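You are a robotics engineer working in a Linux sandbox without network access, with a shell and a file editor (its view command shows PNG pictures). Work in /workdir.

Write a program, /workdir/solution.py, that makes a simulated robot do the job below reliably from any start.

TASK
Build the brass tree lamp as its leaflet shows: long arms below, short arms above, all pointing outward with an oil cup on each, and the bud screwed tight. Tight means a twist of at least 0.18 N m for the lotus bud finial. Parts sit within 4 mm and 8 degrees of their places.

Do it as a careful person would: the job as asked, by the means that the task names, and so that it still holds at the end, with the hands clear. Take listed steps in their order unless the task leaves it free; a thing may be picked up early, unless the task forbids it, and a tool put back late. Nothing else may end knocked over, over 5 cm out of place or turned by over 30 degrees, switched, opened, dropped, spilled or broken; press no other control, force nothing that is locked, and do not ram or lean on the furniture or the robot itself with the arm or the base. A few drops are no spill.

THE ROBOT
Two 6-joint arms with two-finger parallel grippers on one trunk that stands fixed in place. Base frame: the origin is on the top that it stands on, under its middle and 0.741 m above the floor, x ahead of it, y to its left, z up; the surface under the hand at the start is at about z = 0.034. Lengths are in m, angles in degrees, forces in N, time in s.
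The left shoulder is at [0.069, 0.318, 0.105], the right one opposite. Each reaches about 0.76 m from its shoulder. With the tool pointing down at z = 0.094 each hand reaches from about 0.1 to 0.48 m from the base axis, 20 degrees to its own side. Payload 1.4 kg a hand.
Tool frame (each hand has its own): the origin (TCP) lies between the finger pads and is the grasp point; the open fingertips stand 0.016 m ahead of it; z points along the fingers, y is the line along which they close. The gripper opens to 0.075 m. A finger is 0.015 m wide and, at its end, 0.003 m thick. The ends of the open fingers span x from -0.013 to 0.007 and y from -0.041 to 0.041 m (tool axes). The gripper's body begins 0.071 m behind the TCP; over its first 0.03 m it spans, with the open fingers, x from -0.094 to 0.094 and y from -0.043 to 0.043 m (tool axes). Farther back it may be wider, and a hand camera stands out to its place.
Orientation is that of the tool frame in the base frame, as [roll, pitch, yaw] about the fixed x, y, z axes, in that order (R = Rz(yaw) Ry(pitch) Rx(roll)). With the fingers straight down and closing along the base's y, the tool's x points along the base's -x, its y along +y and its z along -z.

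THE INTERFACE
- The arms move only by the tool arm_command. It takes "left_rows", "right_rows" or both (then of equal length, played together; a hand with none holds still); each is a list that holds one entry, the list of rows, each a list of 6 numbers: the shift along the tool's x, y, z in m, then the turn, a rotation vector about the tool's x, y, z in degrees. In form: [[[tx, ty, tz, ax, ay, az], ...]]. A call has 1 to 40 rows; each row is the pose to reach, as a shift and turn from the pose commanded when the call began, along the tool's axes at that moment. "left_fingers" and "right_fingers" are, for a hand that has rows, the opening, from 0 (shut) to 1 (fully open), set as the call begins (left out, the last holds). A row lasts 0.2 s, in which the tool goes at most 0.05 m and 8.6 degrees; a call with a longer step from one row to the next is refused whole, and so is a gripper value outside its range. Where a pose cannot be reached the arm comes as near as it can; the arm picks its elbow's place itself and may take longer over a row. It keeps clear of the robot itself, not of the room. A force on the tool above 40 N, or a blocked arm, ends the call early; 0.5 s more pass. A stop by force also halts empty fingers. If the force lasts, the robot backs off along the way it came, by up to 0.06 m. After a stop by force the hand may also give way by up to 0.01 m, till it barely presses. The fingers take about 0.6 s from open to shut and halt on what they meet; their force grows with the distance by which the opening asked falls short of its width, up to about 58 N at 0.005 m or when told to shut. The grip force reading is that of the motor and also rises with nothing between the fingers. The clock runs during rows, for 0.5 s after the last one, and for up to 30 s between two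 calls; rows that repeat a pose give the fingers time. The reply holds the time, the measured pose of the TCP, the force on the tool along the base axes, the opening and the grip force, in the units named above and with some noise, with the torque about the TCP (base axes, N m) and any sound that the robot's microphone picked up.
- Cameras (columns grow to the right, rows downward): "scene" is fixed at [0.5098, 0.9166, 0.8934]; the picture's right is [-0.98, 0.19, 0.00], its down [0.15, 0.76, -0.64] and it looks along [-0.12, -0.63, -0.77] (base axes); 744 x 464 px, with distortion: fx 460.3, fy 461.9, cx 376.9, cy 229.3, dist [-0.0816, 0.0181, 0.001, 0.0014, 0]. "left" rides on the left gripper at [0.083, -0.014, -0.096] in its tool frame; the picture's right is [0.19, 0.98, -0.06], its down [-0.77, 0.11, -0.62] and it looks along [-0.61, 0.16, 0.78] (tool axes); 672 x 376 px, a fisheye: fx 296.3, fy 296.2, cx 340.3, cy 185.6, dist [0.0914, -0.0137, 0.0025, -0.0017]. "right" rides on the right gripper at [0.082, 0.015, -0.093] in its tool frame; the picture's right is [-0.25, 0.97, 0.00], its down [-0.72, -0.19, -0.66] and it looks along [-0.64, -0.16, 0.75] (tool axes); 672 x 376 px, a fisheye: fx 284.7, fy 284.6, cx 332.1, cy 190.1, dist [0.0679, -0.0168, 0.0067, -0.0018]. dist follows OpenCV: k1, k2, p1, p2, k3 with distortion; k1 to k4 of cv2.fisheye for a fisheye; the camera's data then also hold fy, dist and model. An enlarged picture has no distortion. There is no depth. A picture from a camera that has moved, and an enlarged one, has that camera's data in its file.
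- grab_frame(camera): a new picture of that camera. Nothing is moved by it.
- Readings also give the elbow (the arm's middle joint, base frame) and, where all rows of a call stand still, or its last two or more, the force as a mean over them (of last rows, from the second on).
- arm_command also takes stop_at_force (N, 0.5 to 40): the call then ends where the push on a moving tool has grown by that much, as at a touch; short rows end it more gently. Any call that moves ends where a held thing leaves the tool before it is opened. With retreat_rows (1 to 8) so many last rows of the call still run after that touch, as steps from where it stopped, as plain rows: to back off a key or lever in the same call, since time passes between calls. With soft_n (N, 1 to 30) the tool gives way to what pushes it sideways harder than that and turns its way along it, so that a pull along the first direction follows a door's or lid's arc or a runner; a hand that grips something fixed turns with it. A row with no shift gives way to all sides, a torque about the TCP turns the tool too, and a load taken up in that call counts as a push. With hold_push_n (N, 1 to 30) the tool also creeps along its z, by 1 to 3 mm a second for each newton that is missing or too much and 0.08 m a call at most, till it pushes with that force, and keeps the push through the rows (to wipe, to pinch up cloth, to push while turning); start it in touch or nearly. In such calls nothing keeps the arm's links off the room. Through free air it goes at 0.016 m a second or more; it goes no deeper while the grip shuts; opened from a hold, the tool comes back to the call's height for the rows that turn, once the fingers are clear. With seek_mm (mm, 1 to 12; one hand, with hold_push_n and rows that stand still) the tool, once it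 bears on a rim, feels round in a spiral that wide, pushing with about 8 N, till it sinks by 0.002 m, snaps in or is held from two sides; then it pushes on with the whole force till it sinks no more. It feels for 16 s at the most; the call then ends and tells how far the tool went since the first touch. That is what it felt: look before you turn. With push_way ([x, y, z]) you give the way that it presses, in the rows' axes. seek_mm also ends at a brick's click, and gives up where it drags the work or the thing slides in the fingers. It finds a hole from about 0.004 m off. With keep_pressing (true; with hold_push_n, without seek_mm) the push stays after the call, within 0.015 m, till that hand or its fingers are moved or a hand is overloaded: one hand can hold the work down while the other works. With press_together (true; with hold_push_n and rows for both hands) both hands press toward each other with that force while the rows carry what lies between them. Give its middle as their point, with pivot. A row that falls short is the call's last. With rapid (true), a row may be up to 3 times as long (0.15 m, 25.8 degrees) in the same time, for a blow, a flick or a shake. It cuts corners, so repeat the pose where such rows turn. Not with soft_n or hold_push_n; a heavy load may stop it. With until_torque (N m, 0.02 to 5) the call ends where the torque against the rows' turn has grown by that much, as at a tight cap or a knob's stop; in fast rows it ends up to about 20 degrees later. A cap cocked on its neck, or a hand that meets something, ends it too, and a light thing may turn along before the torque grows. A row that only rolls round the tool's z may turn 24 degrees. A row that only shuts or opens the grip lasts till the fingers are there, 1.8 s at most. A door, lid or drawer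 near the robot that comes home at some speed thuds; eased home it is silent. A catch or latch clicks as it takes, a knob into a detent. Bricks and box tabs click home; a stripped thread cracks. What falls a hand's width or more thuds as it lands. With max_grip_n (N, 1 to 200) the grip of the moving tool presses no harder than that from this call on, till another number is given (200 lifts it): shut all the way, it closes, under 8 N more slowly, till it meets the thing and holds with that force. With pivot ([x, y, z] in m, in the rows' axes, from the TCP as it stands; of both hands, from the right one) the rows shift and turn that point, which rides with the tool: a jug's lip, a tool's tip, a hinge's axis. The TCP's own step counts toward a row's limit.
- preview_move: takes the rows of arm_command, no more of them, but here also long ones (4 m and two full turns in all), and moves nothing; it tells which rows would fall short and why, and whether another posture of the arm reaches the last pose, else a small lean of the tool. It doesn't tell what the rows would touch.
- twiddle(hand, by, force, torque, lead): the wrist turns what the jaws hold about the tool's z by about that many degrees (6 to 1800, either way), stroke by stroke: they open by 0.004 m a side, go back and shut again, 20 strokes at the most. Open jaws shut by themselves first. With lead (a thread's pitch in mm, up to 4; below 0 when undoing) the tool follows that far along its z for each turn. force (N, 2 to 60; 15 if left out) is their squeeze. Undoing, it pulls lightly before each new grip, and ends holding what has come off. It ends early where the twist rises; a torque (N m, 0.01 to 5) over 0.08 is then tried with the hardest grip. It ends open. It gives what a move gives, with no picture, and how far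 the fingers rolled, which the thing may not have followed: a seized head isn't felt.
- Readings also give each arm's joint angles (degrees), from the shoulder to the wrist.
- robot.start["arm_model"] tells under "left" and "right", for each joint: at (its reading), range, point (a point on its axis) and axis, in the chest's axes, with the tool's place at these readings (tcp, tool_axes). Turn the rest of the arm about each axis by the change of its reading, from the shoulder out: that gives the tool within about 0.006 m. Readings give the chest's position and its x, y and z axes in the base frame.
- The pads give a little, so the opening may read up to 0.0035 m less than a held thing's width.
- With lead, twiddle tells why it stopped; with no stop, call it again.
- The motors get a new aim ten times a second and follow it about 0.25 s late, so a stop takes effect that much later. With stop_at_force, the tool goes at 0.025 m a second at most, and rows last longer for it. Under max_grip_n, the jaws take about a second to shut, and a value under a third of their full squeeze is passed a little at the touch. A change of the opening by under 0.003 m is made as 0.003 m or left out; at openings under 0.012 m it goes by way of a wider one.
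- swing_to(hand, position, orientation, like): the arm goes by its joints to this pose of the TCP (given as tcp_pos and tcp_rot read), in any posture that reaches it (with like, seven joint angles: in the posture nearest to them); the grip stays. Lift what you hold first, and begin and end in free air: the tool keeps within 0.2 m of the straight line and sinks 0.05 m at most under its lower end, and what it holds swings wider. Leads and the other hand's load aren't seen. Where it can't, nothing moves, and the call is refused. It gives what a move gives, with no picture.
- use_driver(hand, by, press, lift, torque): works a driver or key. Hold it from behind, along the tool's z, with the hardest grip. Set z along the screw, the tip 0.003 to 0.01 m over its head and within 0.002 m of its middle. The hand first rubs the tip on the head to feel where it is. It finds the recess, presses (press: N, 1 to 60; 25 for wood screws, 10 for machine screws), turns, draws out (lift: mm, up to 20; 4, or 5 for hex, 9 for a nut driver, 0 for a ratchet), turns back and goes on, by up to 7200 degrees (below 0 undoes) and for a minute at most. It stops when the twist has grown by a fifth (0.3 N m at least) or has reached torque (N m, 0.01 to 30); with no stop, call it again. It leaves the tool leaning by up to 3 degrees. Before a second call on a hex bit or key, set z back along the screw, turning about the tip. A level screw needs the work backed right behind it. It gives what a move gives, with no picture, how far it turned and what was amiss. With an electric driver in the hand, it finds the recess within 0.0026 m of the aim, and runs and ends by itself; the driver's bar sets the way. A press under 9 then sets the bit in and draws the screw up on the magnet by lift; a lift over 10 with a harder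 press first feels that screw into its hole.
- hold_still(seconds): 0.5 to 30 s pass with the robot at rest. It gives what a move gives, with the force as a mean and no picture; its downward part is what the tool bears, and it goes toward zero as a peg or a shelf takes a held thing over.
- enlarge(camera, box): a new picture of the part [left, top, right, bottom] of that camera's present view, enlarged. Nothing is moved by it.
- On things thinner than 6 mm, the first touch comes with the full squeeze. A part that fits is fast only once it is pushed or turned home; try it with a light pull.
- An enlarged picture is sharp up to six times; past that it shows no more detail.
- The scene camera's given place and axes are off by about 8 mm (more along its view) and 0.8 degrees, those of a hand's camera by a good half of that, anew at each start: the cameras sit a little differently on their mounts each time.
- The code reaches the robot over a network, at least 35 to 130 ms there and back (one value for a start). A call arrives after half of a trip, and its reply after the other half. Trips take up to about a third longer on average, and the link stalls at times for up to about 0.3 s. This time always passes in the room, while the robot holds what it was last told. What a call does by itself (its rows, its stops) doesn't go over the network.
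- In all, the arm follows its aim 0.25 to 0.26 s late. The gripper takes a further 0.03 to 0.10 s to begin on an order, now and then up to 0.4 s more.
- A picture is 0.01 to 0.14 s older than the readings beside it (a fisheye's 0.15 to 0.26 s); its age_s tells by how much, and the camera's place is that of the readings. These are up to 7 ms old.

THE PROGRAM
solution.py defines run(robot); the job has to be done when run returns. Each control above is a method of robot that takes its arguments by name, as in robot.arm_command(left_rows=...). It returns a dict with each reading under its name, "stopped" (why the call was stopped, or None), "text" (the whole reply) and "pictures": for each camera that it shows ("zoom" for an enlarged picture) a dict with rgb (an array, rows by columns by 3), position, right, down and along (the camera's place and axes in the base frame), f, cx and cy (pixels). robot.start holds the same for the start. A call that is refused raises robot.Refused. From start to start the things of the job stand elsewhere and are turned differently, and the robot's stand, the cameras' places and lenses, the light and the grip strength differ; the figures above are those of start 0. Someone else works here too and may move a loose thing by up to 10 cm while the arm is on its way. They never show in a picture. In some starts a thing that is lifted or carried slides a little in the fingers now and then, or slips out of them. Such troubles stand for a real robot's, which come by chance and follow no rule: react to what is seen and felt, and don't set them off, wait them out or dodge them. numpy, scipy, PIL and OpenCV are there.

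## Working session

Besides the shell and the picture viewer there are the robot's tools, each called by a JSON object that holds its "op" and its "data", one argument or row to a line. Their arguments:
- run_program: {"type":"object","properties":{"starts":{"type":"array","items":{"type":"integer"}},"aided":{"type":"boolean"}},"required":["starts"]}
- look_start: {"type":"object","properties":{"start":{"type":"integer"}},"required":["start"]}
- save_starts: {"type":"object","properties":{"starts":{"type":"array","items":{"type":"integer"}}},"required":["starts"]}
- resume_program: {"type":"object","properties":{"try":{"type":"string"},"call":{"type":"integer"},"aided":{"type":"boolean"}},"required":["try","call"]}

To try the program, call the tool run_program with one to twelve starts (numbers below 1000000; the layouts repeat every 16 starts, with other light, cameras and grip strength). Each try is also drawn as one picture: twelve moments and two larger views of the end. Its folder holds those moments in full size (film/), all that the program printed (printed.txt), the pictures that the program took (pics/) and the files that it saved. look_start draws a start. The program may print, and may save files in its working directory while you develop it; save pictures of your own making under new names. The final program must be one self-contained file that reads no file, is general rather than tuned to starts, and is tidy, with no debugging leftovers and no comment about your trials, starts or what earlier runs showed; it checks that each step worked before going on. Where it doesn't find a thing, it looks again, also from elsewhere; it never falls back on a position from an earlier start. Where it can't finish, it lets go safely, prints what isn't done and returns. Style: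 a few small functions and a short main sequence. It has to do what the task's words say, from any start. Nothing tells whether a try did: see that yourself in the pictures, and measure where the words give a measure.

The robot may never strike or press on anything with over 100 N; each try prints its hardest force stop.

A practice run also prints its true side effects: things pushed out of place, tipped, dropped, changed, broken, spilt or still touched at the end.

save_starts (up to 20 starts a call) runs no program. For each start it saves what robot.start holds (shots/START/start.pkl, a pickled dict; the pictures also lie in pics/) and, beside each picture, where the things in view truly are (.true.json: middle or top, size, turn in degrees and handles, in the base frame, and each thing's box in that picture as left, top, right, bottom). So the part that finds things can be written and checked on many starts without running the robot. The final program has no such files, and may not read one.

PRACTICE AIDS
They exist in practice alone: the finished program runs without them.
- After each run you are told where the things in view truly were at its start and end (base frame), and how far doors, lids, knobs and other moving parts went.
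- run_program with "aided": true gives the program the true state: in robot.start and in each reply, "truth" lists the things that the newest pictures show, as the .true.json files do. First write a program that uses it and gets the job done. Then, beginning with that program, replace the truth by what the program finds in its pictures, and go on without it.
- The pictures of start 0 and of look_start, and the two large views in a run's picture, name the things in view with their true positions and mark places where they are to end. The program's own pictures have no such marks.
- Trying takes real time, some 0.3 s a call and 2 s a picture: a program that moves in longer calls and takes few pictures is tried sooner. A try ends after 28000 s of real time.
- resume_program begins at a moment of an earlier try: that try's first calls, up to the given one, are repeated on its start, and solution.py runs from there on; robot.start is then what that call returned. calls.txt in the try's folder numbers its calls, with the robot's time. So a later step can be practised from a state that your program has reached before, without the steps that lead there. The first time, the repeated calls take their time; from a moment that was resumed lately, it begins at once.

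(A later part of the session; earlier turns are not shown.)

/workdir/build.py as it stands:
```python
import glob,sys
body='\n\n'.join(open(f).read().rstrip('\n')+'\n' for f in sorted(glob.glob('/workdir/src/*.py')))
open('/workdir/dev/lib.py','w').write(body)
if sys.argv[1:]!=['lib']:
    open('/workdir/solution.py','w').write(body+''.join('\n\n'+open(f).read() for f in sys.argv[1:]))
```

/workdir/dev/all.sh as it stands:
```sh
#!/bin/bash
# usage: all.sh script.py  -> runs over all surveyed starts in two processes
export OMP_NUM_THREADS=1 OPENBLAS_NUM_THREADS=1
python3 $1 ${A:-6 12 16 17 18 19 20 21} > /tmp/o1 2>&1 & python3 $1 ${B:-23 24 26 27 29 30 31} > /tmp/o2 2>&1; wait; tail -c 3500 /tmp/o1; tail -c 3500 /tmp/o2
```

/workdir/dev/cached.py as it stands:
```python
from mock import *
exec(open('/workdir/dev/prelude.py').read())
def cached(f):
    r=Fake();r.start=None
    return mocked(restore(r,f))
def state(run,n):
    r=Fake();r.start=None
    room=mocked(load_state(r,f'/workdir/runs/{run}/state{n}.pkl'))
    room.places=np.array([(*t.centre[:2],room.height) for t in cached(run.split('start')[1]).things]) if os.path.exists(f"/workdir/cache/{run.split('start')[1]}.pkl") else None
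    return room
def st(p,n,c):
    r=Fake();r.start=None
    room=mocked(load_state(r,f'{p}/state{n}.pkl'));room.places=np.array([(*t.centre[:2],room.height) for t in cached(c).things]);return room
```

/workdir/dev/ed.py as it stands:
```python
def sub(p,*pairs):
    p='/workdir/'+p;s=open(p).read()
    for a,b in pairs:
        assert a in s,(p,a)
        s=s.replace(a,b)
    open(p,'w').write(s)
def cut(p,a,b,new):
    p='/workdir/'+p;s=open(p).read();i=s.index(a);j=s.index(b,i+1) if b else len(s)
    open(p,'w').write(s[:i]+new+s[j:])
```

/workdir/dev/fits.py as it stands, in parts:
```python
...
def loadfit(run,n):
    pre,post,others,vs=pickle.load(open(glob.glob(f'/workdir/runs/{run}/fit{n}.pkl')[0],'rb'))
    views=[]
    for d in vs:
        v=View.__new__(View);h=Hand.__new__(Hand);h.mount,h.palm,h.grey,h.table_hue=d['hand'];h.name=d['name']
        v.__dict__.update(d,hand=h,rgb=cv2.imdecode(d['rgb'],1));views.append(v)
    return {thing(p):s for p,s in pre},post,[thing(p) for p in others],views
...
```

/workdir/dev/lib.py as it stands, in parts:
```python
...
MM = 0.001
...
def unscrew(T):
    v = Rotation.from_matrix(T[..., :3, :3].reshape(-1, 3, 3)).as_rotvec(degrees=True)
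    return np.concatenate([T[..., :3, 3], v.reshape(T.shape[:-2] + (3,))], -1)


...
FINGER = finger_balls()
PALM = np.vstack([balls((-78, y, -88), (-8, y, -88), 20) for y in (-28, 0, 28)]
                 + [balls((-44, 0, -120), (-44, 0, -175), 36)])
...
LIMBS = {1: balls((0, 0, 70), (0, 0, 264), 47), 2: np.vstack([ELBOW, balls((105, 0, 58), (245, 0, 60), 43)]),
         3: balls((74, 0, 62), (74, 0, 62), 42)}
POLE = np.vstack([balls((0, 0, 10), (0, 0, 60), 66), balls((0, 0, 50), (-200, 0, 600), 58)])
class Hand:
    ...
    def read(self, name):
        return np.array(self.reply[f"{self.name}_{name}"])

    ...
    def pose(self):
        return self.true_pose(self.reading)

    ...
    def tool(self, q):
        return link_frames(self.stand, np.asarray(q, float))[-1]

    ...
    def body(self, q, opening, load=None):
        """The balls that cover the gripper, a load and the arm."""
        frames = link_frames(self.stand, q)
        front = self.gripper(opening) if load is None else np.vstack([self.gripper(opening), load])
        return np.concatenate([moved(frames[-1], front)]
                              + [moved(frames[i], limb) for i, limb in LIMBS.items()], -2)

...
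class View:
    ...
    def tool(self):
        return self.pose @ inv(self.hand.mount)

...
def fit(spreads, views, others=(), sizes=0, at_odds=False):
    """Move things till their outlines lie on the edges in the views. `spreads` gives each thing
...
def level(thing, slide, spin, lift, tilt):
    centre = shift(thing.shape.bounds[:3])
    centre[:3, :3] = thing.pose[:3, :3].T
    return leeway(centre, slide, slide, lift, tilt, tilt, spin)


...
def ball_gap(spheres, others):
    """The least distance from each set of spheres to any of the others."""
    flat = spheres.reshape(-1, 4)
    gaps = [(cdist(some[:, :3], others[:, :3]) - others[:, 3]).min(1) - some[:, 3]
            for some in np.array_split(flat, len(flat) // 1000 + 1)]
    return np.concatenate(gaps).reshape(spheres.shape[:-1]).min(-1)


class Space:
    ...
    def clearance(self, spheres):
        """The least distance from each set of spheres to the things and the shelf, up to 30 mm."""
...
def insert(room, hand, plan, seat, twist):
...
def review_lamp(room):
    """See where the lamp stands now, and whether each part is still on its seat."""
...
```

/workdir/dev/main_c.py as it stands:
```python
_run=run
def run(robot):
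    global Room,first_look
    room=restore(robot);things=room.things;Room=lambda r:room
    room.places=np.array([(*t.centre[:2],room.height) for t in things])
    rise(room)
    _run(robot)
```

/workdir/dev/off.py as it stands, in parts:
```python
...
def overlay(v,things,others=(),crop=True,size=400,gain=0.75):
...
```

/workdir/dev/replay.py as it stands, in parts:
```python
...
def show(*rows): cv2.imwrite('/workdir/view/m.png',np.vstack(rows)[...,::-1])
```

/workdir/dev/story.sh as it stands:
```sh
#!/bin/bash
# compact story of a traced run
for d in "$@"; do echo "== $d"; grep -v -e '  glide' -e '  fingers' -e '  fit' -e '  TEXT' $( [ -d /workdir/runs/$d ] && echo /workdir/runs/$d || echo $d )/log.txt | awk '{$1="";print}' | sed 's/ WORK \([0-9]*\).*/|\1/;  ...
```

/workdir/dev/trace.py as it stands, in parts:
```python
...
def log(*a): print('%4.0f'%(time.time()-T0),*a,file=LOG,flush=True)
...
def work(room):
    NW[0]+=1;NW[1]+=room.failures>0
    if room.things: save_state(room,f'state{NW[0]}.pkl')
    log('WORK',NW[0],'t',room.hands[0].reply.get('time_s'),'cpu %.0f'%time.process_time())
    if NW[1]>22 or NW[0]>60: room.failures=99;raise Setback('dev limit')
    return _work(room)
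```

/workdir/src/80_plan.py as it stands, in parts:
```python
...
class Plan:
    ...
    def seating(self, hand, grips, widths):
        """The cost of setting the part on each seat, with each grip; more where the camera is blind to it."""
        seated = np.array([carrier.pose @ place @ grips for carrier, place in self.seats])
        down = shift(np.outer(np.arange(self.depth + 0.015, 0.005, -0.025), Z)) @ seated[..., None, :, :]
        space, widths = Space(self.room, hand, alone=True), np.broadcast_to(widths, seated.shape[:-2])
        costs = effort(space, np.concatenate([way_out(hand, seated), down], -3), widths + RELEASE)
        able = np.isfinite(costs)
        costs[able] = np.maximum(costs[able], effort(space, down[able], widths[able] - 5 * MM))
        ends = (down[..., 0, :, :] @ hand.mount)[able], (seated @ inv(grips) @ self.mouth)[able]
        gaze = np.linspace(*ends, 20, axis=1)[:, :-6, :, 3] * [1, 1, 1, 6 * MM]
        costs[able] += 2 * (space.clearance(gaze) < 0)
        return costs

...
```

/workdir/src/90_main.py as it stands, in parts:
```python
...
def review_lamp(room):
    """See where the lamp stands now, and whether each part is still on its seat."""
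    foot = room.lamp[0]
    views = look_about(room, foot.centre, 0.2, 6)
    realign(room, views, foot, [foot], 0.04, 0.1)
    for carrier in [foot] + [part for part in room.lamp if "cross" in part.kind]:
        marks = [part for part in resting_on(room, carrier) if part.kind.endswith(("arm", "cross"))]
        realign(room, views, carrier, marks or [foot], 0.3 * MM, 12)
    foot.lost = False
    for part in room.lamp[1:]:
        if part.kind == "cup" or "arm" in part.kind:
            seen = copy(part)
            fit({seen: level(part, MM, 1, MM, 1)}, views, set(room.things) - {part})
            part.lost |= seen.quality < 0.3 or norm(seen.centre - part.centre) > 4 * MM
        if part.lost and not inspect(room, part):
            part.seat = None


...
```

```bash
cd /workdir && python3 - <<'E'
import sys;sys.path.insert(0,'/workdir/dev')
from ed import *
sub('src/80_plan.py',('costs[able] += 2 * (space.clearance(gaze) < 0)','costs[able] += 0.8 * (space.clearance(gaze) < 0)'))
E
python3 build.py lib; cd dev; cat > t_bud.py <<'E'
from fits import *
ims=[]
for run,a in (('039_start37',166),('030_start23',180),('030_start16',186),('039_start41',246),('039_start35',179),('039_start40',230),('039_start43',156),('030_start17',169)):
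    sp,post,others,views=loadfit(run,a);bud,foot=sp
    x=next(t for t in others if t.kind=='small cross');others=[t for t in others if t is not x]+[foot]
    sp={bud:sp[bud],x:level(x,1.5*MM,1,MM,.3)};pre=[t.pose for t in sp]
    for w in (3,2,1):
        for t,p in zip(sp,pre): t.pose=p
        fit({t:w*s for t,s in sp.items()},views,others,at_odds=True)
        print(run,w,*[f'{t.kind} q{t.quality:.2f} {(t.pose-p)[:3,3]*1e3}' for t,p in zip(sp,pre)],'rel',(bud.pose-x.pose)[:3,3]*1e3)
    if len(ims)<8: ims+=[overlay(v,list(sp),others,crop=False,size=480) for v in views]
show(ims,4,480)
E
OMP_NUM_THREADS=1 timeout 500 python3 t_bud.py
```

```text
039_start37 3 bud q0.75 [0.71 2.49 0.1 ] small cross q0.50 [-4.58  1.14 -0.68] rel [ 1.64  0.63 54.48]
039_start37 2 bud q0.76 [0.68 2.41 0.09] small cross q0.49 [-4.61  1.07 -0.59] rel [ 1.64  0.62 54.37]
039_start37 1 bud q0.75 [ 0.66  2.35 -0.  ] small cross q0.48 [-4.65  0.9  -0.56] rel [ 1.66  0.72 54.25]
030_start23 3 bud q0.81 [1.56 1.06 0.11] small cross q0.75 [ 0.22  3.06 -0.23] rel [-4.19 -0.29 48.79]
030_start23 2 bud q0.78 [1.24 0.73 0.13] small cross q0.74 [ 0.17  3.01 -0.27] rel [-4.46 -0.57 48.86]
030_start23 1 bud q0.79 [1.61 0.83 0.24] small cross q0.78 [ 0.34  2.87 -0.13] rel [-4.25 -0.33 48.83]
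030_start16 3 bud q0.85 [3.64 0.03 0.14] small cross q0.80 [ 0.04  0.64 -0.45] rel [ 0.48  1.68 52.82]
030_start16 2 bud q0.87 [3.74 0.07 0.08] small cross q0.80 [ 0.09  0.63 -0.49] rel [ 0.54  1.72 52.79]
030_start16 1 bud q0.86 [3.68 0.03 0.1 ] small cross q0.80 [ 0.06  0.59 -0.49] rel [ 0.51  1.73 52.81]
039_start41 3 bud q0.85 [ 1.66  0.13 -0.26] small cross q0.71 [ 0.38  1.74 -0.53] rel [ 4.25  1.43 50.66]
039_start41 2 bud q0.85 [ 1.8   0.16 -0.16] small cross q0.68 [ 0.81  1.74 -0.36] rel [ 3.96  1.46 50.59]
039_start41 1 bud q0.86 [ 1.59  0.15 -0.18] small cross q0.68 [ 0.63  1.68 -0.37] rel [ 3.93  1.51 50.59]
039_start35 3 bud q0.65 [-0.58  3.25  1.46] small cross q0.75 [-1.41  2.9  -1.01] rel [-1.37 -0.39 55.88]
039_start35 2 bud q0.65 [-0.43  2.95  1.27] small cross q0.74 [-1.58  2.8  -0.98] rel [-1.06 -0.6  55.66]
039_start35 1 bud q0.48 [-2.72  3.66  1.54] small cross q0.74 [-2.15  2.49 -0.82] rel [-2.78  0.43 55.77]
039_start40 3 bud q0.63 [ 0.64  0.94 -0.06] small cross q0.63 [ 1.76  0.17 -0.59] rel [ 3.29  0.04 58.95]
039_start40 2 bud q0.64 [ 0.72  1.03 -0.08] small cross q0.64 [ 1.84  0.23 -0.6 ] rel [ 3.3   0.06 58.94]
039_start40 1 bud q0.64 [ 0.69  0.98 -0.07] small cross q0.64 [ 1.79  0.2  -0.54] rel [ 3.31  0.05 58.89]
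039_start43 3 bud q0.72 [ 0.14 -0.18 -0.07] small cross q0.73 [-2.82  0.84  0.03] rel [-1.56 -3.85 52.84]
039_start43 2 bud q0.72 [ 0.09 -0.24 -0.07] small cross q0.74 [-2.76  0.79  0.  ] rel [-1.67 -3.87 52.87]
039_start43 1 bud q0.74 [ 0.11 -0.21 -0.07] small cross q0.75 [-2.58  0.76  0.01] rel [-1.83 -3.8  52.86]
030_start17 3 bud q0.81 [ 0.72  0.3  -0.55] small cross q0.79 [ 2.79 -0.43  0.15] rel [-3.05  2.88 55.35]
030_start17 2 bud q0.81 [ 0.63  0.23 -0.5 ] small cross q0.79 [ 2.73 -0.48  0.14] rel [-3.09  2.85 55.4 ]
030_start17 1 bud q0.81 [ 0.66  0.23 -0.5 ] small cross q0.80 [ 2.75 -0.54 -0.01] rel [-3.07  2.91 55.55]
```

View /workdir/view/m.png

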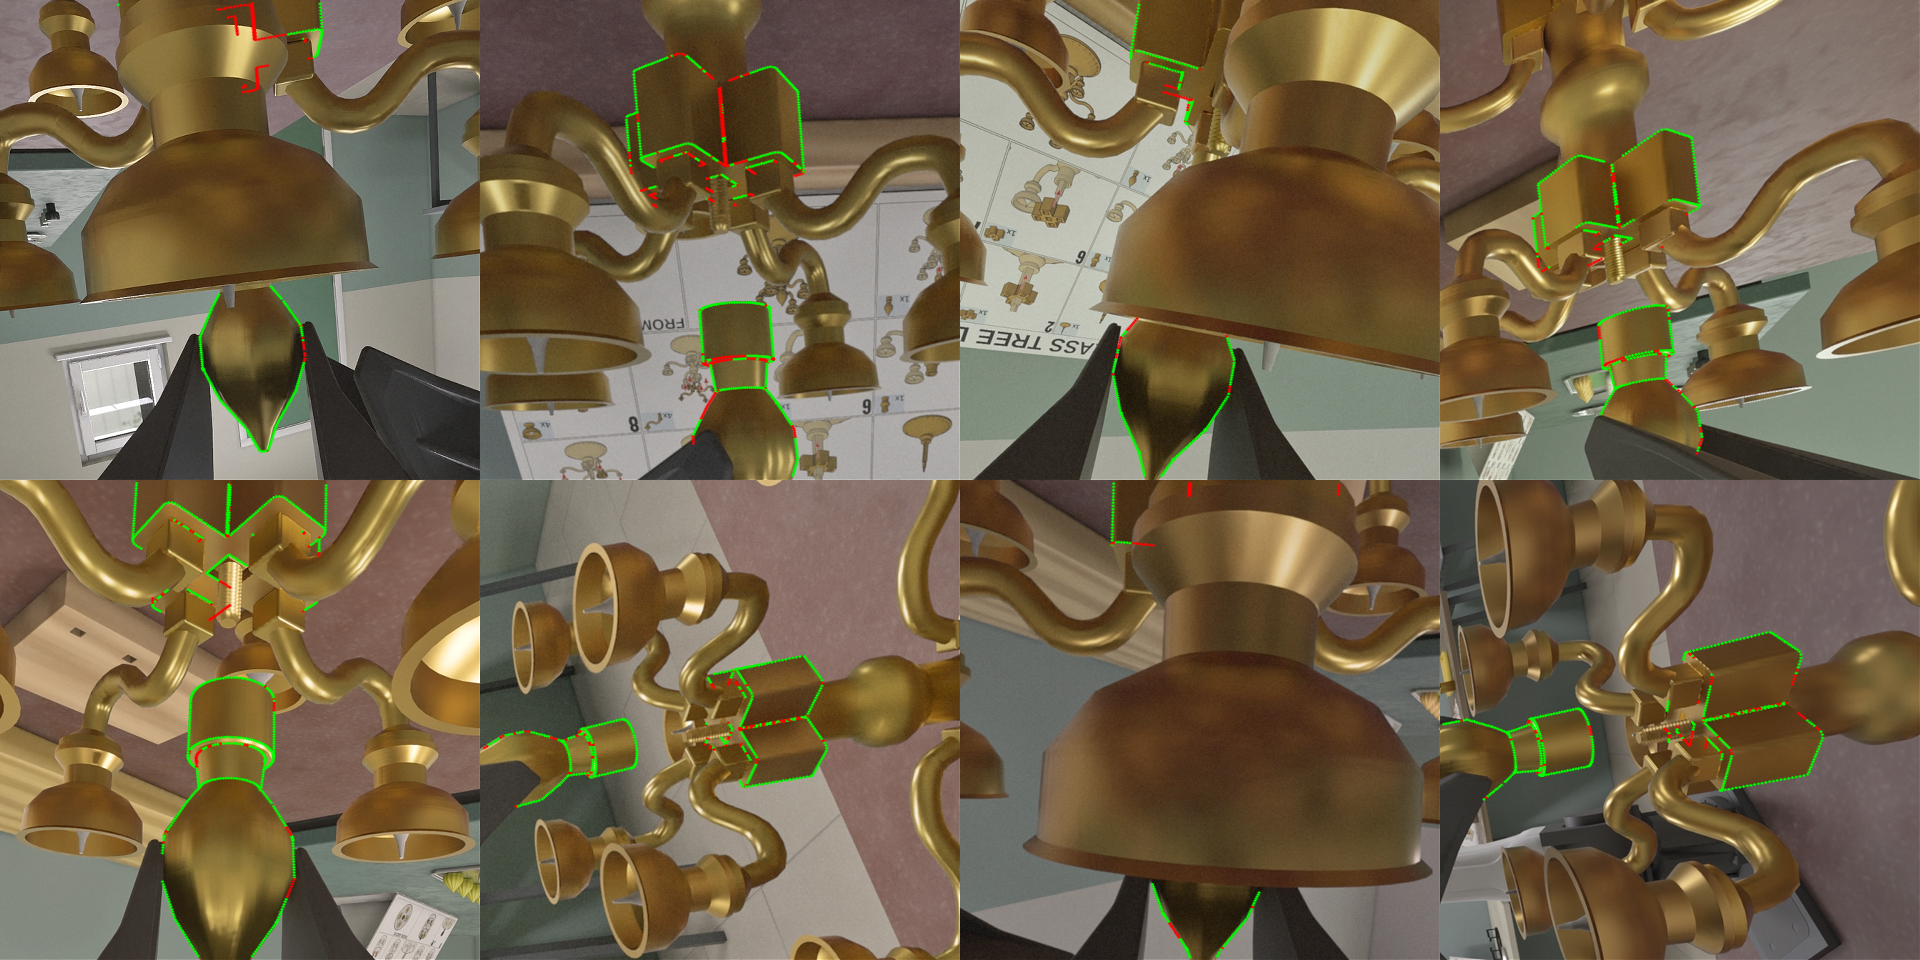

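```bash
cd /workdir/dev; cat > t_rev.py <<'E'
from fits import *
from cached import *
import lib,re
for run in sys.argv[1:]:
    L=open(f'/workdir/runs/{run}/log.txt').read()
    for n,k in re.findall(r'WORK (\d+)[^\n]*\n *\d+ review_lamp(?:(?!WORK).)*?fit(\d+) foot',L,re.S)[-1:]:
        room=state(run,n);views=loadfit(run,k)[3];t0=time.time()
        lib.look_about=lambda *a:views;ins=[]
        lib.inspect=lambda room,p:ins.append(p.kind) or True
        pre={t:t.pose for t in room.lamp};qs=[]
        def f(sp,*a,_f=fit,**k): _f(sp,*a,**k);qs.append('%s%.2f'%(''.join(w[0] for w in list(sp)[0].kind.split()),list(sp)[0].quality))
        lib.fit=f
        lib.review_lamp(room)
        print(run,n,'%.0fs'%(time.time()-t0),*[f'{t.kind} {(t.pose-p)[:2,3]*1e3} {unscrew(t.pose@inv(p))[5]:.1f};' for t,p in pre.items() if t.kind=='foot' or 'cross' in t.kind],ins,'\n  ',*qs,flush=True)
E
(OMP_NUM_THREADS=1 timeout 500 python3 t_rev.py 039_start41 039_start35 & OMP_NUM_THREADS=1 timeout 500 python3 t_rev.py 039_start37 039_start40 030_start20; wait) 2>&1 | tail -20
python3 - <<'E'
from cached import *
room=state('039_start41',5);h=room.hands[1]
for q in ([95,-36,56,60,-23,54],[89,33,4,24,-43,49],[73,31,24,-24,-19,83]):
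    b=h.body(np.array(q,float),.03);d=cdist(b[:,:3],POLE[:,:3])-b[:,3:]-POLE[:,3];i,j=np.unravel_index(d.argmin(),d.shape)
    print(q,'tcp',h.tool(q)[:3,3],'pole gap %.3f'%d.min(),i,len(b),b[i],POLE[j],'mate base %.3f'%ball_gap(b,h.mate.base),'own %.3f'%ball_gap(b[:-sum(map(len,LIMBS.values()))],h.base))
print(2*len(FINGER),len(PALM),len(h.palm))
E
```

```text
039_start41 40 10s foot [-6.76  1.93] 2.1; small cross [-6.71  2.38] 1.7; large cross [-6.81  1.46] -1.7; ['cup', 'cup', 'cup', 'cup', 'bud', 'short arm'] 
   f0.36 sc0.21 sa0.44 sa0.34 sa0.21 sa0.26 lc0.17 la0.24 la0.30 la0.32 la0.26 sc0.21 sa0.44 sa0.29 sa0.19 sa0.28 lc0.14 la0.23 la0.29 la0.30 la0.25 c0.77 c0.79 c0.81 c0.68 c0.83 c0.80 la0.68 la0.62 sa0.68 c0.84 sa0.58 c0.79 sa0.38 la0.63 la0.41 sa0.30
039_start37 22 10s foot [-0.44  5.98] -2.4; small cross [-0.53  5.87] -2.5; large cross [-0.45  5.98] -2.4; [] 
   f0.37 sc0.35 sa0.42 sa0.31 sa0.42 sa0.33 lc0.28 la0.27 la0.34 la0.35 la0.35 sc0.33 sa0.42 sa0.31 sa0.41 sa0.33 lc0.28 la0.28 la0.35 la0.35 la0.35 c0.82 c0.82 c0.81 c0.77 c0.81 c0.83 c0.80 c0.81 la0.65 sa0.73 sa0.65 sa0.70 la0.65 sa0.66 la0.75 la0.74
039_start35 32 10s foot [-2.25  1.7 ] -0.4; large cross [-2.33  1.69] -0.4; small cross [-2.23  1.84] -2.6; [] 
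   f0.38 lc0.36 la0.39 la0.41 la0.43 la0.37 sc0.23 sa0.32 sa0.38 sa0.42 sa0.42 lc0.36 la0.39 la0.41 la0.44 la0.38 sc0.24 sa0.32 sa0.38 sa0.40 sa0.43 c0.84 c0.86 c0.82 c0.82 c0.76 c0.88 c0.78 sa0.68 sa0.68 la0.73 la0.76 sa0.69 la0.72 c0.77 la0.67 sa0.75
039_start40 32 10s foot [-1.82  5.76] -0.2; large cross [-1.59  5.8 ] -2.3; small cross [-1.65  5.99] -0.3; ['cup', 'cup', 'long arm'] 
   f0.38 lc0.28 la0.23 la0.29 la0.23 la0.43 sc0.36 sa0.42 sa0.41 sa0.45 sa0.38 lc0.29 la0.24 la0.30 la0.23 la0.43 sc0.35 sa0.42 sa0.41 sa0.46 sa0.38 c0.73 c0.86 c0.59 c0.79 c0.88 c0.78 sa0.75 sa0.71 la0.56 la0.60 sa0.77 sa0.64 la0.62 la0.82 c0.85 c0.79
030_start20 23 9s foot [-2.7   4.18] -0.6; small cross [-2.6   3.93] 0.5; large cross [-2.5  4.5] -0.3; ['cup', 'cup'] 
   f0.40 sc0.27 sa0.27 sa0.21 sa0.24 sa0.32 lc0.23 la0.24 la0.34 la0.32 la0.27 sc0.23 sa0.27 sa0.21 sa0.25 sa0.32 lc0.23 la0.26 la0.38 la0.34 la0.27 c0.88 c0.81 c0.67 c0.64 c0.85 c0.88 c0.87 c0.84 sa0.71 la0.82 sa0.67 la0.78 sa0.75 la0.73 la0.70 sa0.71
[95, -36, 56, 60, -23, 54] tcp [ 0.08 -0.17  0.05] pole gap 0.053 169 170 [ 0.04 -0.11  0.23  0.04] [-0.04  0.    0.17  0.06] mate base 0.316 own 0.019
[89, 33, 4, 24, -43, 49] tcp [0.16 0.17 0.02] pole gap 0.036 164 170 [ 0.03 -0.04  0.33  0.04] [-0.09  0.    0.29  0.06] mate base 0.036 own 0.292
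[73, 31, 24, -24, -19, 83] tcp [0.23 0.23 0.03] pole gap 0.086 168 170 [0.16 0.03 0.17 0.04] [0.   0.   0.06 0.07] mate base 0.023 own 0.279
128 15 26
```

```bash
cd /workdir && python3 - <<'E'
import sys;sys.path.insert(0,'/workdir/dev')
from ed import *
sub('src/90_main.py',('endswith(("arm", "cross"))','endswith(("cross", "arm", "cup"))'),
('norm(seen.centre - part.centre) > 4 * MM','norm((seen.centre - part.centre) * [0.5, 0.5, 1]) > 4 * MM'))
E
python3 build.py lib; cd dev; (OMP_NUM_THREADS=1 timeout 500 python3 t_rev.py 039_start41 039_start35 & OMP_NUM_THREADS=1 timeout 500 python3 t_rev.py 039_start37 039_start40 030_start20; wait) 2>&1 | grep -v '^  '; cat ../src/87_clear.py
```

```text
039_start41 40 12s foot [-5.75  1.37] 3.2; small cross [-5.35  1.06] 3.2; large cross [-5.13  2.07] -3.6; ['bud'] 
039_start37 22 13s foot [-0.46  5.59] -5.5; small cross [-0.57  5.25] -5.5; large cross [-0.25  5.78] -2.7; [] 
039_start35 32 13s foot [-2.22  1.88] -1.9; large cross [-2.34  1.57] -2.5; small cross [-2.34  1.97] -1.9; [] 
039_start40 32 14s foot [-1.71  5.54] 0.8; large cross [-1.57  5.69] -1.7; small cross [-1.63  5.55] 0.8; [] 
030_start20 23 13s foot [-2.7   4.05] -3.7; small cross [-2.48  4.05] -3.6; large cross [-2.77  4.47] -2.2; ['cup', 'short arm'] 
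# ---------------------------------------------------------------- bringing parts within easy reach

MIDDLE = 0.33 * X


def ease(room, thing, points):
    """How well places suit a thing. The lamp is best between the arms; a part at half an arm's
    reach, away from lamp, trunk, blocks and shelf."""
    def distance(place, enough=1):
        return norm((points - place)[..., :2], axis=-1).clip(0, enough)

    radius = np.minimum(*[distance(hand.stand[:3, 3]) for hand in room.hands])
    if thing.kind == "foot":
        return -distance(MIDDLE) - 2 * (0.32 - radius).clip(0)
    blocks = sum(distance(block.centre, 0.2) for block in room.things if "block" in block.kind)
    return (distance(room.lamp[0].centre, 0.25) + distance(0, 0.25) + 0.4 * blocks
            - (np.abs(radius - 0.38) - 0.08).clip(0) - (points @ room.ahead - room.edge + 0.12).clip(0))


def put_down(room, hand):
    """Lay the held part, as flat as the grip allows, on a spot that stays free and easy to get at."""
    thing, count = hand.load, 4000
    places = (RNG.dirichlet([1, 1], count)[..., None] * RNG.choice(room.places, (count, 2))).sum(1)
    rest, tilts = RNG.integers(0, 2, count), RNG.choice([0, 0, 15, 40, 80], count)
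    poses = (turn(Z, RNG.uniform(0, 360, count)) @ turn(Y, tilts) @ turn(Z, RNG.uniform(0, 360, count))
             @ np.array([*rests(thing.kind, thing.shape)])[rest] @ shift(-thing.shape.bounds[:3]))
    poses = shift(places - np.outer(apply(poses, thing.shape.hull)[..., 2].min(1), Z)) @ poses
    later = bare(room, STEPS)
    later.things += room.loose
    space = Space(later, hand, -2 * MM, alone=True)
    gaps = space.clearance(moved(poses, thing.shape.balls + [0, 0, 0, 0.01]))
    costs = (effort(space, way_out(hand, poses @ hand.grip), hand.opening + TAKE) + np.where(gaps > 0, 0, np.inf)
             - 60 * gaps - 30 * ease(room, thing, places) + 10 * rest * ("arm" not in thing.kind) + tilts / 5)
    if np.isinf(costs.min()):
        raise Setback(f"the {thing.kind} cannot be laid down as it is held")
    reach(room, hand, poses[costs.argmin()] @ hand.grip)
    let_go(hand, hand.opening + TAKE)
    sight(room, [hand], {thing: level(thing, 3 * MM, 4, MM, 2)})


def touches(thing, hand, poses):
    """The way in which the shut fingers bear on a thing when lowered from each pose; 0 if they miss."""
    tips, skin = hand.gripper(0)[hand.gripper(0)[:, 2] > -0.03], thing.skin
    tree, normals = cKDTree(skin), np.zeros((len(poses), 3))
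    for depth in np.arange(9, 0, -1) * MM:
        centres = apply(poses, tips[:, :3]) - depth * Z
        gaps, nearest = tree.query(centres, distance_upper_bound=8 * MM)
        closest = np.arange(len(poses)), (gaps - tips[:, 3]).argmin(1)
        met = (gaps - tips[:, 3])[closest] < 0.5 * MM
        normals[met] = unit(skin[nearest[closest][met]] - centres[closest][met])
    return normals


def strokes(room, hand, thing, ways):
    """For each way of a thing, how surely a fingertip on it draws it along, and from which tool pose."""
    space, past = (Space(room, hand, -2 * MM, without, alone=True) for without in ([], [thing]))
    starts = pokes(space, thing.cloud[thing.cloud[:, 2] < thing.cloud[:, 2].min() + 0.035] + 6 * MM * Z)
    starts = starts[np.isfinite(effort(space, way_up(hand, starts, 0.05), 0))]
    normals = np.array([touches(thing, hand, shift(3.5 * MM * off) @ starts) for off in (X, Y, -X, -Y)])
    for way in ways:
        pulls = unit(0.6 * unit(way[[1, -1]] - way[[0, -2]]) - Z)
        sure = np.interp(normals @ pulls.T, [0.5, 0.9], [0.3, 1]).prod(0).min(1)
        best = np.argsort(-sure)[:80]
        poses = shift(way[::-4] - 5 * MM * Z) @ starts[best, None]
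        costs = effort(past, np.concatenate([poses, way_up(hand, poses[:, 0], 0.05)], 1), 0)
        yield max(zip(sure[best] / (1 + costs / 20), starts[best]), key=first, default=(0, None))


def best_stroke(room, thing):
    """The likely gain in ease, the hand, the tool's start and the way, in two legs, of the best
    stroke. An end that grazes the shelf just swings aside."""
    legs = turn(Z, RNG.uniform(0, 360, (1500, 2)))[..., :3, 0] * RNG.uniform(MM, 0.011, (1500, 2, 1))
    ways, roomy = np.cumsum(legs.repeat(10, 1), 1), copy(room)
    roomy.edge += 0.025 * ("arm" in thing.kind)
    gains = ease(room, thing, thing.centre + ways[:, -1]) - ease(room, thing, thing.centre) - norm(legs, axis=2).sum(1)
    outline = moved(thing.pose, thing.shape.balls[::len(thing.shape.balls) // 150 + 1])
    gaps = Space(roomy, room.hands[0], without=[thing]).clearance(moved(shift(ways), outline))
    gains = (gaps.min(1) > 0) * (gains + gaps[:, -1] - 0.02 + 0.01 * room.failures * (thing.kind in PARTS))
    best = np.argsort(-gains)[np.arange(min(30, int(np.sum(gains > 0)**0.5)))**2]
    for i in best[:12 * (thing.kind in PARTS)]:
        gains[i] += 0.1 * handy(room, Thing(thing.kind, thing.shape, shift(ways[i, -1]) @ thing.pose))
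    return max(((sure * gains[i], hand, start, ways[i]) for hand in room.hands
                for i, (sure, start) in zip(best, strokes(room, hand, thing, ways[best]))), key=first, default=[0])


def drag(room, thing, hand, start, way):
    """Press a fingertip on the thing and draw it over the table."""
    travel(room, hand.mate, PARKED)
    hand.set_fingers(0)
    travel(room, hand, hand.joints(way_up(hand, start, 0.05)[-1]))
    spot = inv(thing.pose) @ start
    sight(room, [hand], {thing: level(thing, 2 * MM, 2, 0.6 * MM, 0.5)})
    if norm(off := (thing.pose @ spot - start)[:3, 3]) > 8 * MM:
        raise Setback(f"the {thing.kind} has moved")
    hand.settle(start := shift(off) @ start)
    try:
        for poses in ([start] * 10, through([start, *shift(way) @ start], 6 * MM, 5)):
            hand.press(poses, 8 if thing.kind == "foot" else 3)
    finally:
        for part in room.lamp if thing.kind == "foot" else [thing]:
            part.pose, part.lost = shift((hand.pose - start)[:3, 3] * [1, 1, 0]) @ part.pose, part is thing
        hand.forget_aim()
        hand.glide(way_up(hand, hand.pose, 0.06)[-1])


def shelve(room, thing):
    """Carry or drag a thing to an easier place, or else one of those that are in the way."""
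    foot = room.lamp[0]
    goal = MIDDLE if thing is foot else nearest_hand(room, thing.centre).stand[:3, 3]
    way, more = unit((thing.centre - goal) * [1, 1, 0]), 0.01 * room.failures + 0.08 * (thing is foot)
    near = {part: norm(part.centre - thing.centre + 0.08 * way) for part in room.loose if part is not thing}
    things = [thing] + [part for part in sorted(near, key=near.get) if near[part] < 0.12 + more]
    if thing is not foot and abs(np.cross(foot.centre - goal, way)[2]) < 0.08 + more:
        things.insert(1, foot)
    crowded = thing is not foot and np.isfinite(best_pick(bare(room, []), thing)[0])
    for may_drag, other in product([False, True] if crowded else [True], things):
        if other is not foot and (hold := best_pick(room, other))[0] < np.inf:
            pick(room, other, *hold[1:])
            return put_down(room, hold[1])
        if may_drag and (stroke := best_stroke(room, other))[0] > MM:
            return drag(room, other, *stroke[1:])
    raise Setback(f"no hand reaches the {thing.kind}")


def bare(room, steps):
    """The room as it would be without the loose parts, and with these steps done."""
    later = copy(room)
    later.things = [thing for thing in room.things if thing not in room.loose]
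    for step in steps:
        for seat in free_seats(later, step):
            later.things.append(Thing(step.kind, room.shapes[step.kind], seat[0].pose @ seat[1], seat))
    return later


def next_seats(room, step):
    """The free seats, or only the one that its neighbours would make hard to reach."""
    seats, costs = free_seats(room, step), []
    for i in range(-len(seats), 0):
        last = bare(room, [step])
        seat = last.things.pop(i).seat
        costs.append(Plan(last, step, [seat]).least)
    return seats if max(costs) < 2.5 else [seats[np.argmax(costs)]]


def handy(room, thing):
    """Whether a hand would get at a part even when the lamp has grown up to it."""
    last = max(i for i, step in enumerate(STEPS) if step.kind == thing.kind)
    return np.isfinite(best_pick(bare(room, STEPS[:last + 1]), thing)[0])


def hemmed_in(room):
    """The things to move before building on: the bare foot if an arm's base crowds it, else parts."""
    if len(room.lamp) == 1 and ease(room, room.lamp[0], room.lamp[0].centre) < -0.38:
        return room.lamp
    for thing in room.loose:
        thing.handy = thing.handy or handy(room, thing)
    return [thing for thing in room.loose if not thing.handy]
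```

```bash
cd /workdir && python3 - <<'E'
import sys;sys.path.insert(0,'/workdir/dev')
from ed import *
sub('dev/trace.py',("'cpu %.0f'%time.process_time())","'cpu %.0f'%time.process_time(),'MB',__import__('resource').getrusage(0).ru_maxrss//1024)"))
E
python3 build.py dev/prelude.py dev/trace.py dev/main_c.py; cd dev; A="6" B="19" timeout 570 ./all.sh dry.py; grep WORK /tmp/dry_start6/log.txt | tail -1
```

```text
The lamp is built, and the bud bore 0.40 N m.
== 6 cpu 257 calls 550 rows 4407 {'pick': 21, 'hand_over': 9, 'insert': 20, 'put_down': 1, 'drag': 2} {}
The lamp is built, and the bud bore 0.40 N m.
== 19 cpu 309 calls 585 rows 4749 {'pick': 22, 'hand_over': 11, 'insert': 20, 'put_down': 2, 'drag': 2} {' the right arm finds no free way': 2}
 260 WORK 25 t 0.0 cpu 257 MB 463
```

```bash
cd /workdir && python3 build.py dev/prelude.py dev/trace.py && rm -rf src_040 && cp -r src src_040 && df -h /workdir | tail -1; free -m | head -2
```

```text
/dev/vda        252G   13G   69G  16% /
               total        used        free      shared  buff/cache   available
Mem:            3984         450        2691          13        1098        3534
```

{"op": "run_program", "data": {
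  "starts": [38,45,57,50,44],
  "aided": true
}}

```text
start 38: the program ran to its end; ended at 3688 s after 2366 calls; force stops 1, the hardest at 44 N; side effects: tl short block was pushed out of place; picture: runs/040_start38/film.png
truly, at the start (base frame, m): lamp foot middle [0.257, 0.356, 0.085], turned 64.0 degrees; large cross middle [0.472, 0.185, 0.004], turned -3.0 degrees; long lamp arm middle [0.514, 0.472, 0.001], turned -81.0 degrees; oil cup middle [0.56, 0.334, 0.009], turned 103.0 degrees; long lamp arm middle [0.824, 0.425, 0.001], turned -100.0 degrees; oil cup middle [0.41, 0.221, 0.009], turned -64.0 degrees; long lamp arm middle [0.581, 0.249, 0.024], turned -23.0 degrees; oil cup middle [0.575, 0.565, 0.009], turned 162.0 degrees; long lamp arm middle [0.547, 0.065, 0.001], turned -58.0 degrees; oil cup middle [0.743, 0.464, 0.009], turned -140.0 degrees; small cross middle [0.368, 0.455, 0.004], turned -130.0 degrees; short lamp arm middle [0.212, 0.19, 0.001], turned 174.0 degrees; oil cup middle [0.395, 0.068, 0.009], turned -39.0 degrees; short lamp arm middle [0.412, -0.107, 0.001], turned 113.0 degrees; oil cup middle [0.151, 0.241, 0.009], turned -114.0 degrees; short lamp arm middle [0.169, -0.025, 0.001], turned -130.0 degrees
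truly, at the end (base frame, m): lamp foot middle [0.305, 0.186, 0.085], turned 48.0 degrees; large cross middle [0.305, 0.186, 0.07], turned -42.0 degrees; long lamp arm middle [0.255, 0.231, 0.09], turned 138.0 degrees; oil cup middle [0.232, 0.104, 0.123], turned 41.0 degrees; long lamp arm middle [0.349, 0.236, 0.09], turned 48.0 degrees; oil cup middle [0.41, 0.221, 0.009], turned -64.0 degrees; long lamp arm middle [0.354, 0.142, 0.09], turned -42.0 degrees; oil cup middle [0.378, 0.268, 0.123], turned 162.0 degrees; long lamp arm middle [0.26, 0.136, 0.09], turned -132.0 degrees; oil cup middle [0.747, 0.467, 0.009], turned -139.0 degrees; small cross middle [0.305, 0.187, 0.153], turned -176.0 degrees; short lamp arm middle [0.258, 0.183, 0.173], turned -176.0 degrees; oil cup middle [0.386, 0.113, 0.123], turned -73.0 degrees; short lamp arm middle [0.302, 0.234, 0.173], turned 94.0 degrees; oil cup middle [0.151, 0.241, 0.009], turned -114.0 degrees; oil cup middle [0.195, 0.1, 0.008], turned -12.0 degrees
Setback: the right arm was stopped: stopped in row 7 (right hand): the force on the tool passed its limit at 44 N (the readings are from after the stop); the commanded pose is now the measured one
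Setback: the short arm is not where it should be
Setback: the short arm is not where it should be
Setback: the cup is not where it should be
Setback: the spacer is not where it should be
Setback: the short arm is not where it should be
Setback: no short arm is to be seen
Setback: no short arm is to be seen
Setback: no short arm is to be seen
Setback: no short arm is to be seen
Setback: no short arm is to be seen
Setback: no short arm is to be seen
Setback: no short arm is to be seen
Setback: no short arm is to be seen
Setback: no short arm is to be seen
Setback: no short arm is to be seen
Setback: no short arm is to be seen
Setback: no short arm is to be seen
Setback: no short arm is to be seen
Not done: 1 x bud not fitted, 1 x short arm not fitted, 4 x cup not fitted, the bud's twist is 0.00 N m.

start 45: the program ran to its end; ended at 2148 s after 1115 calls; force stops 0; side effects: none; picture: runs/040_start45/film.png
truly, at the start (base frame, m): lamp foot middle [0.385, 0.166, 0.086], turned -130.0 degrees; large cross middle [0.732, 0.472, 0.004], turned 21.0 degrees; long lamp arm middle [0.562, 0.44, 0.001], turned -22.0 degrees; oil cup middle [0.412, 0.428, 0.009], turned -88.0 degrees; long lamp arm middle [0.516, 0.133, 0.001], turned -41.0 degrees; oil cup middle [0.149, 0.229, 0.009], turned -153.0 degrees; long lamp arm middle [0.373, 0.383, 0.001], turned 6.0 degrees; oil cup middle [0.615, 0.063, 0.009], turned -104.0 degrees; long lamp arm middle [0.559, 0.236, 0.001], turned 87.0 degrees; oil cup middle [0.464, 0.554, 0.009], turned -12.0 degrees; small cross middle [0.578, 0.548, 0.004], turned -149.0 degrees; short lamp arm middle [0.389, -0.143, 0.001], turned -178.0 degrees; oil cup middle [0.478, 0.053, 0.009], turned -91.0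 degrees; short lamp arm middle [0.269, -0.219, 0.001], turned -133.0 degrees; oil cup middle [0.116, 0.177, 0.009], turned -161.0 degrees; short lamp arm middle [0.431, 0.007, 0.001], turned -42.0 degrees
truly, at the end (base frame, m): lamp foot middle [0.385, 0.171, 0.086], turned -131.0 degrees; large cross middle [0.385, 0.17, 0.071], turned -41.0 degrees; long lamp arm middle [0.342, 0.119, 0.09], turned -131.0 degrees; oil cup middle [0.459, 0.175, 0.207], turned 174.0 degrees; long lamp arm middle [0.334, 0.213, 0.09], turned 139.0 degrees; oil cup middle [0.314, 0.086, 0.123], turned 158.0 degrees; long lamp arm middle [0.429, 0.221, 0.09], turned 49.0 degrees; oil cup middle [0.468, 0.099, 0.123], turned -91.0 degrees; long lamp arm middle [0.436, 0.126, 0.09], turned -41.0 degrees; oil cup middle [0.457, 0.253, 0.123], turned -38.0 degrees; small cross middle [0.385, 0.171, 0.153], turned -177.0 degrees; short lamp arm middle [0.388, 0.123, 0.173], turned -87.0 degrees; oil cup middle [0.302, 0.241, 0.124], turned -112.0 degrees; short lamp arm middle [0.338, 0.168, 0.173], turned -177.0 degrees; oil cup middle [0.39, 0.098, 0.207], turned 116.0 degrees; short lamp arm middle [0.433, 0.174, 0.173], turned 3.0 degrees
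The lamp is built, and the bud bore 0.38 N m.

start 57: the program ran to its end; ended at 2305 s after 1191 calls; force stops 0; side effects: none; picture: runs/040_start57/film.png
truly, at the start (base frame, m): lamp foot middle [0.38, 0.18, 0.08], turned -124.0 degrees; large cross middle [0.37, 0.352, 0.003], turned -83.0 degrees; long lamp arm middle [0.594, 0.393, 0.0], turned 16.0 degrees; oil cup middle [0.549, 0.105, 0.008], turned -135.0 degrees; long lamp arm middle [0.445, 0.52, 0.0], turned 162.0 degrees; oil cup middle [0.32, 0.41, 0.008], turned -20.0 degrees; long lamp arm middle [0.748, 0.326, 0.0], turned -54.0 degrees; oil cup middle [0.615, 0.529, 0.008], turned 43.0 degrees; long lamp arm middle [0.673, 0.182, 0.0], turned -169.0 degrees; oil cup middle [0.438, 0.275, 0.008], turned 124.0 degrees; small cross middle [0.27, 0.092, 0.003], turned -173.0 degrees; short lamp arm middle [0.096, -0.157, 0.001], turned -6.0 degrees; oil cup middle [0.284, 0.277, 0.008], turned 62.0 degrees; short lamp arm middle [0.463, -0.042, 0.001], turned -16.0 degrees; oil cup middle [0.051, 0.143, 0.008], turned -137.0 degrees; short lamp arm middle [0.34, -0.121, 0.001], turned 40.0 degrees
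truly, at the end (base frame, m): lamp foot middle [0.38, 0.185, 0.08], turned -124.0 degrees; large cross middle [0.38, 0.185, 0.066], turned -128.0 degrees; long lamp arm middle [0.43, 0.147, 0.084], turned -38.0 degrees; oil cup middle [0.462, 0.122, 0.115], turned -84.0 degrees; long lamp arm middle [0.342, 0.136, 0.084], turned -128.0 degrees; oil cup middle [0.444, 0.266, 0.115], turned 29.0 degrees; long lamp arm middle [0.419, 0.234, 0.084], turned 52.0 degrees; oil cup middle [0.395, 0.118, 0.193], turned 6.0 degrees; long lamp arm middle [0.331, 0.223, 0.084], turned 142.0 degrees; oil cup middle [0.367, 0.252, 0.193], turned 156.0 degrees; small cross middle [0.38, 0.185, 0.143], turned -168.0 degrees; short lamp arm middle [0.39, 0.142, 0.161], turned -78.0 degrees; oil cup middle [0.447, 0.199, 0.193], turned 64.0 degrees; short lamp arm middle [0.424, 0.195, 0.161], turned 12.0 degrees; oil cup middle [0.314, 0.171, 0.193], turned 129.0 degrees; short lamp arm middle [0.371, 0.229, 0.161], turned 102.0 degrees
Setback: the cup is not where it should be
The lamp is built, and the bud bore 0.39 N m.

start 50: the program ran to its end; ended at 2643 s after 1352 calls; force stops 1, the hardest at 42 N; side effects: none; picture: runs/040_start50/film.png
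truly, at the start (base frame, m): lamp foot middle [0.367, 0.165, 0.081], turned 154.0 degrees; large cross middle [0.414, 0.357, 0.002], turned -107.0 degrees; long lamp arm middle [0.748, 0.378, -0.002], turned 165.0 degrees; oil cup middle [0.564, 0.579, 0.006], turned -90.0 degrees; long lamp arm middle [0.253, 0.416, -0.002], turned -170.0 degrees; oil cup middle [0.38, 0.523, 0.006], turned 87.0 degrees; long lamp arm middle [0.57, 0.509, -0.002], turned 76.0 degrees; oil cup middle [0.523, 0.365, 0.006], turned -96.0 degrees; long lamp arm middle [0.476, 0.229, -0.002], turned 38.0 degrees; oil cup middle [0.142, 0.234, 0.006], turned 69.0 degrees; small cross middle [0.293, 0.305, 0.002], turned 55.0 degrees; short lamp arm middle [0.544, 0.009, -0.001], turned 147.0 degrees; oil cup middle [0.114, 0.098, 0.006], turned -27.0 degrees; short lamp arm middle [0.505, 0.125, -0.001], turned -39.0 degrees; short lamp arm middle [0.359, -0.186, -0.001], turned 169.0 degrees; oil cup middle [0.297, -0.218, 0.006], turned -74.0 degrees
truly, at the end (base frame, m): lamp foot middle [0.367, 0.17, 0.081], turned 153.0 degrees; large cross middle [0.367, 0.17, 0.066], turned -118.0 degrees; long lamp arm middle [0.336, 0.113, 0.085], turned -118.0 degrees; oil cup middle [0.461, 0.119, 0.118], turned -124.0 degrees; long lamp arm middle [0.309, 0.201, 0.085], turned 152.0 degrees; oil cup middle [0.273, 0.221, 0.118], turned 50.0 degrees; long lamp arm middle [0.398, 0.227, 0.085], turned 62.0 degrees; oil cup middle [0.417, 0.264, 0.118], turned -122.0 degrees; long lamp arm middle [0.424, 0.139, 0.085], turned -28.0 degrees; oil cup middle [0.344, 0.237, 0.2], turned 163.0 degrees; small cross middle [0.367, 0.17, 0.147], turned 108.0 degrees; short lamp arm middle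 [0.381, 0.126, 0.166], turned -72.0 degrees; oil cup middle [0.389, 0.103, 0.2], turned 151.0 degrees; short lamp arm middle [0.323, 0.155, 0.166], turned -162.0 degrees; oil cup middle [0.435, 0.192, 0.2], turned -131.0 degrees; short lamp arm middle [0.352, 0.214, 0.166], turned 108.0 degrees
Setback: the cup slipped from the fingers
Setback: the right arm was stopped: out of reach
Setback: the left arm was stopped: stopped in row 4 (left hand): the force on the tool passed its limit at 42 N (the readings are from after the stop); the commanded pose is now the measured one
Setback: the right arm was stopped: out of reach
The lamp is built, and the bud bore 0.35 N m.

start 44: the program ran to its end; ended at 2422 s after 1222 calls; force stops 0; side effects: none; picture: runs/040_start44/film.png
truly, at the start (base frame, m): lamp foot middle [0.364, -0.12, 0.081], turned -91.0 degrees; large cross middle [0.202, -0.001, 0.002], turned 71.0 degrees; long lamp arm middle [0.332, 0.089, -0.001], turned 124.0 degrees; oil cup middle [0.255, -0.293, 0.007], turned 46.0 degrees; long lamp arm middle [0.271, 0.218, -0.001], turned 16.0 degrees; oil cup middle [0.25, 0.068, 0.007], turned 64.0 degrees; long lamp arm middle [0.349, 0.017, -0.001], turned 17.0 degrees; oil cup middle [0.025, 0.152, 0.007], turned -152.0 degrees; long lamp arm middle [0.519, -0.079, -0.001], turned 115.0 degrees; oil cup middle [0.129, 0.064, 0.007], turned -118.0 degrees; small cross middle [0.153, -0.153, 0.002], turned -99.0 degrees; short lamp arm middle [0.227, -0.107, 0.0], turned 155.0 degrees; oil cup middle [0.329, -0.304, 0.007], turned 108.0 degrees; short lamp arm middle [0.303, -0.387, 0.0], turned 112.0 degrees; oil cup middle [0.488, -0.198, 0.007], turned 150.0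 degrees; short lamp arm middle [0.178, -0.424, 0.0], turned 47.0 degrees
truly, at the end (base frame, m): lamp foot middle [0.369, -0.127, 0.081], turned -93.0 degrees; large cross middle [0.369, -0.127, 0.066], turned -3.0 degrees; long lamp arm middle [0.305, -0.124, 0.085], turned 177.0 degrees; oil cup middle [0.324, -0.073, 0.197], turned 65.0 degrees; long lamp arm middle [0.433, -0.131, 0.085], turned -3.0 degrees; oil cup middle [0.264, -0.122, 0.117], turned 89.0 degrees; long lamp arm middle [0.373, -0.064, 0.085], turned 87.0 degrees; oil cup middle [0.413, -0.181, 0.197], turned 99.0 degrees; long lamp arm middle [0.366, -0.191, 0.085], turned -93.0 degrees; oil cup middle [0.474, -0.133, 0.117], turned 157.0 degrees; small cross middle [0.369, -0.127, 0.145], turned -50.0 degrees; short lamp arm middle [0.403, -0.098, 0.165], turned 40.0 degrees; oil cup middle [0.422, -0.083, 0.197], turned 104.0 degrees; short lamp arm middle [0.34, -0.092, 0.165], turned 130.0 degrees; oil cup middle [0.364, -0.233, 0.117], turned 137.0 degrees; short lamp arm middle [0.334, -0.156, 0.165], turned -140.0 degrees
The lamp is built, and the bud bore 0.37 N m.
```

```bash
cd /workdir/dev; ./story.sh 040_start38 040_start50; for s in 38 45 57 50 44; do grep WORK ../runs/040_start$s/log.txt | tail -1; done
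```

```text
== 040_start38
|1,first_look,shelve foot,drag foot L |2,review_lamp,look_about,shelve foot,drag foot L |3,review_lamp,look_about,shelve SA,pick SA R,put_down R,!!R arm was stopped: stopped in row 7 (right hand): the for |4,ho,!!SA is not where it should be |5,ho,!!SA is not where it should be |6,put_down R,shelve LA,drag LA L |7,look_about,shelve LA,drag LA L |8,look_about,pick LX R,insR |9,pick LA L,insL |10,pick LA L,ho,insR |11,pick LA L,ho,insR |12,pick LA L,ho,insR,!!R arm finds no free way |13,pick cup R,insR |14,pick cup R,!!cup is not where it should be |15,look_about,pick cup L,insL |16,pick cup L,insL |17,pick cup R,insR |18,pick spacer L,!!spacer is not where it should be |19,look_about,pick spacer L,ho,insR |20,pick SX L,insL |21,pick SA L,!!SA is not where it should be |22,look_about,look_about,pick SA L,insL,!!L arm finds no free way |23,look_about,pick SA R,ho,insL |24,look_about,pick SA L,ho,insR |25,look_about,!!no SA is to be seen |26,look_about,!!no SA is to be seen |27,look_about,!!no SA is to be seen |28,look_about,!!no SA is to be seen |29,look_about,!!no SA is to be seen |30,look_about,!!no SA is to be seen |31,look_about,!!no SA is to be seen |32,look_about,!!no SA is to be seen |33,look_about,!!no SA is to be seen |34,look_about,!!no SA is to be seen |35,look_about,!!no SA is to be seen |36,look_about,!!no SA is to be seen |37,look_about,!!no SA is to be seen,
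== 040_start50
|1,first_look,shelve LA,drag LA L |2,look_about,shelve SA,pick SA L,put_down L |3,pick LX L,insL |4,pick LA L,insL |5,pick LA L,insL |6,pick LA L,ho,insR |7,pick LA L,ho,ho,insL |8,pick cup L,insL |9,pick cup R,insR,!!cup slipped from the fingers |10,look_about,pick cup R,insR |11,pick cup L,insL |12,pick cup L,insL |13,pick spacer L,insL |14,pick SX L,insL |15,pick SA L,ho,ho,insL |16,pick SA R,ho,ho,ho,insL,!!L arm finds no free way |17,pick SA L,ho,insR |18,pick SA L,ho,insR |19,pick cup L,insL |20,pick cup R,!!R arm was stopped: out of reach |21,pick cup L,!!L arm was stopped: stopped in row 4 (left hand): the forc |22,pick cup L,insL |23,pick cup R,!!R arm was stopped: out of reach |24,pick cup L,!!L arm finds no free way,insL |25,pick cup L,ho,insR |26,pick bud R,ho,insL |27,screw_down |28,review_lamp,look_about,
5101 WORK 37 t 3567.4 cpu 882 MB 723
4310 WORK 23 t 2107.4 cpu 397 MB 578
4544 WORK 24 t 2265.1 cpu 419 MB 576
5234 WORK 28 t 2602.5 cpu 470 MB 587
4812 WORK 22 t 2354.2 cpu 414 MB 570
```

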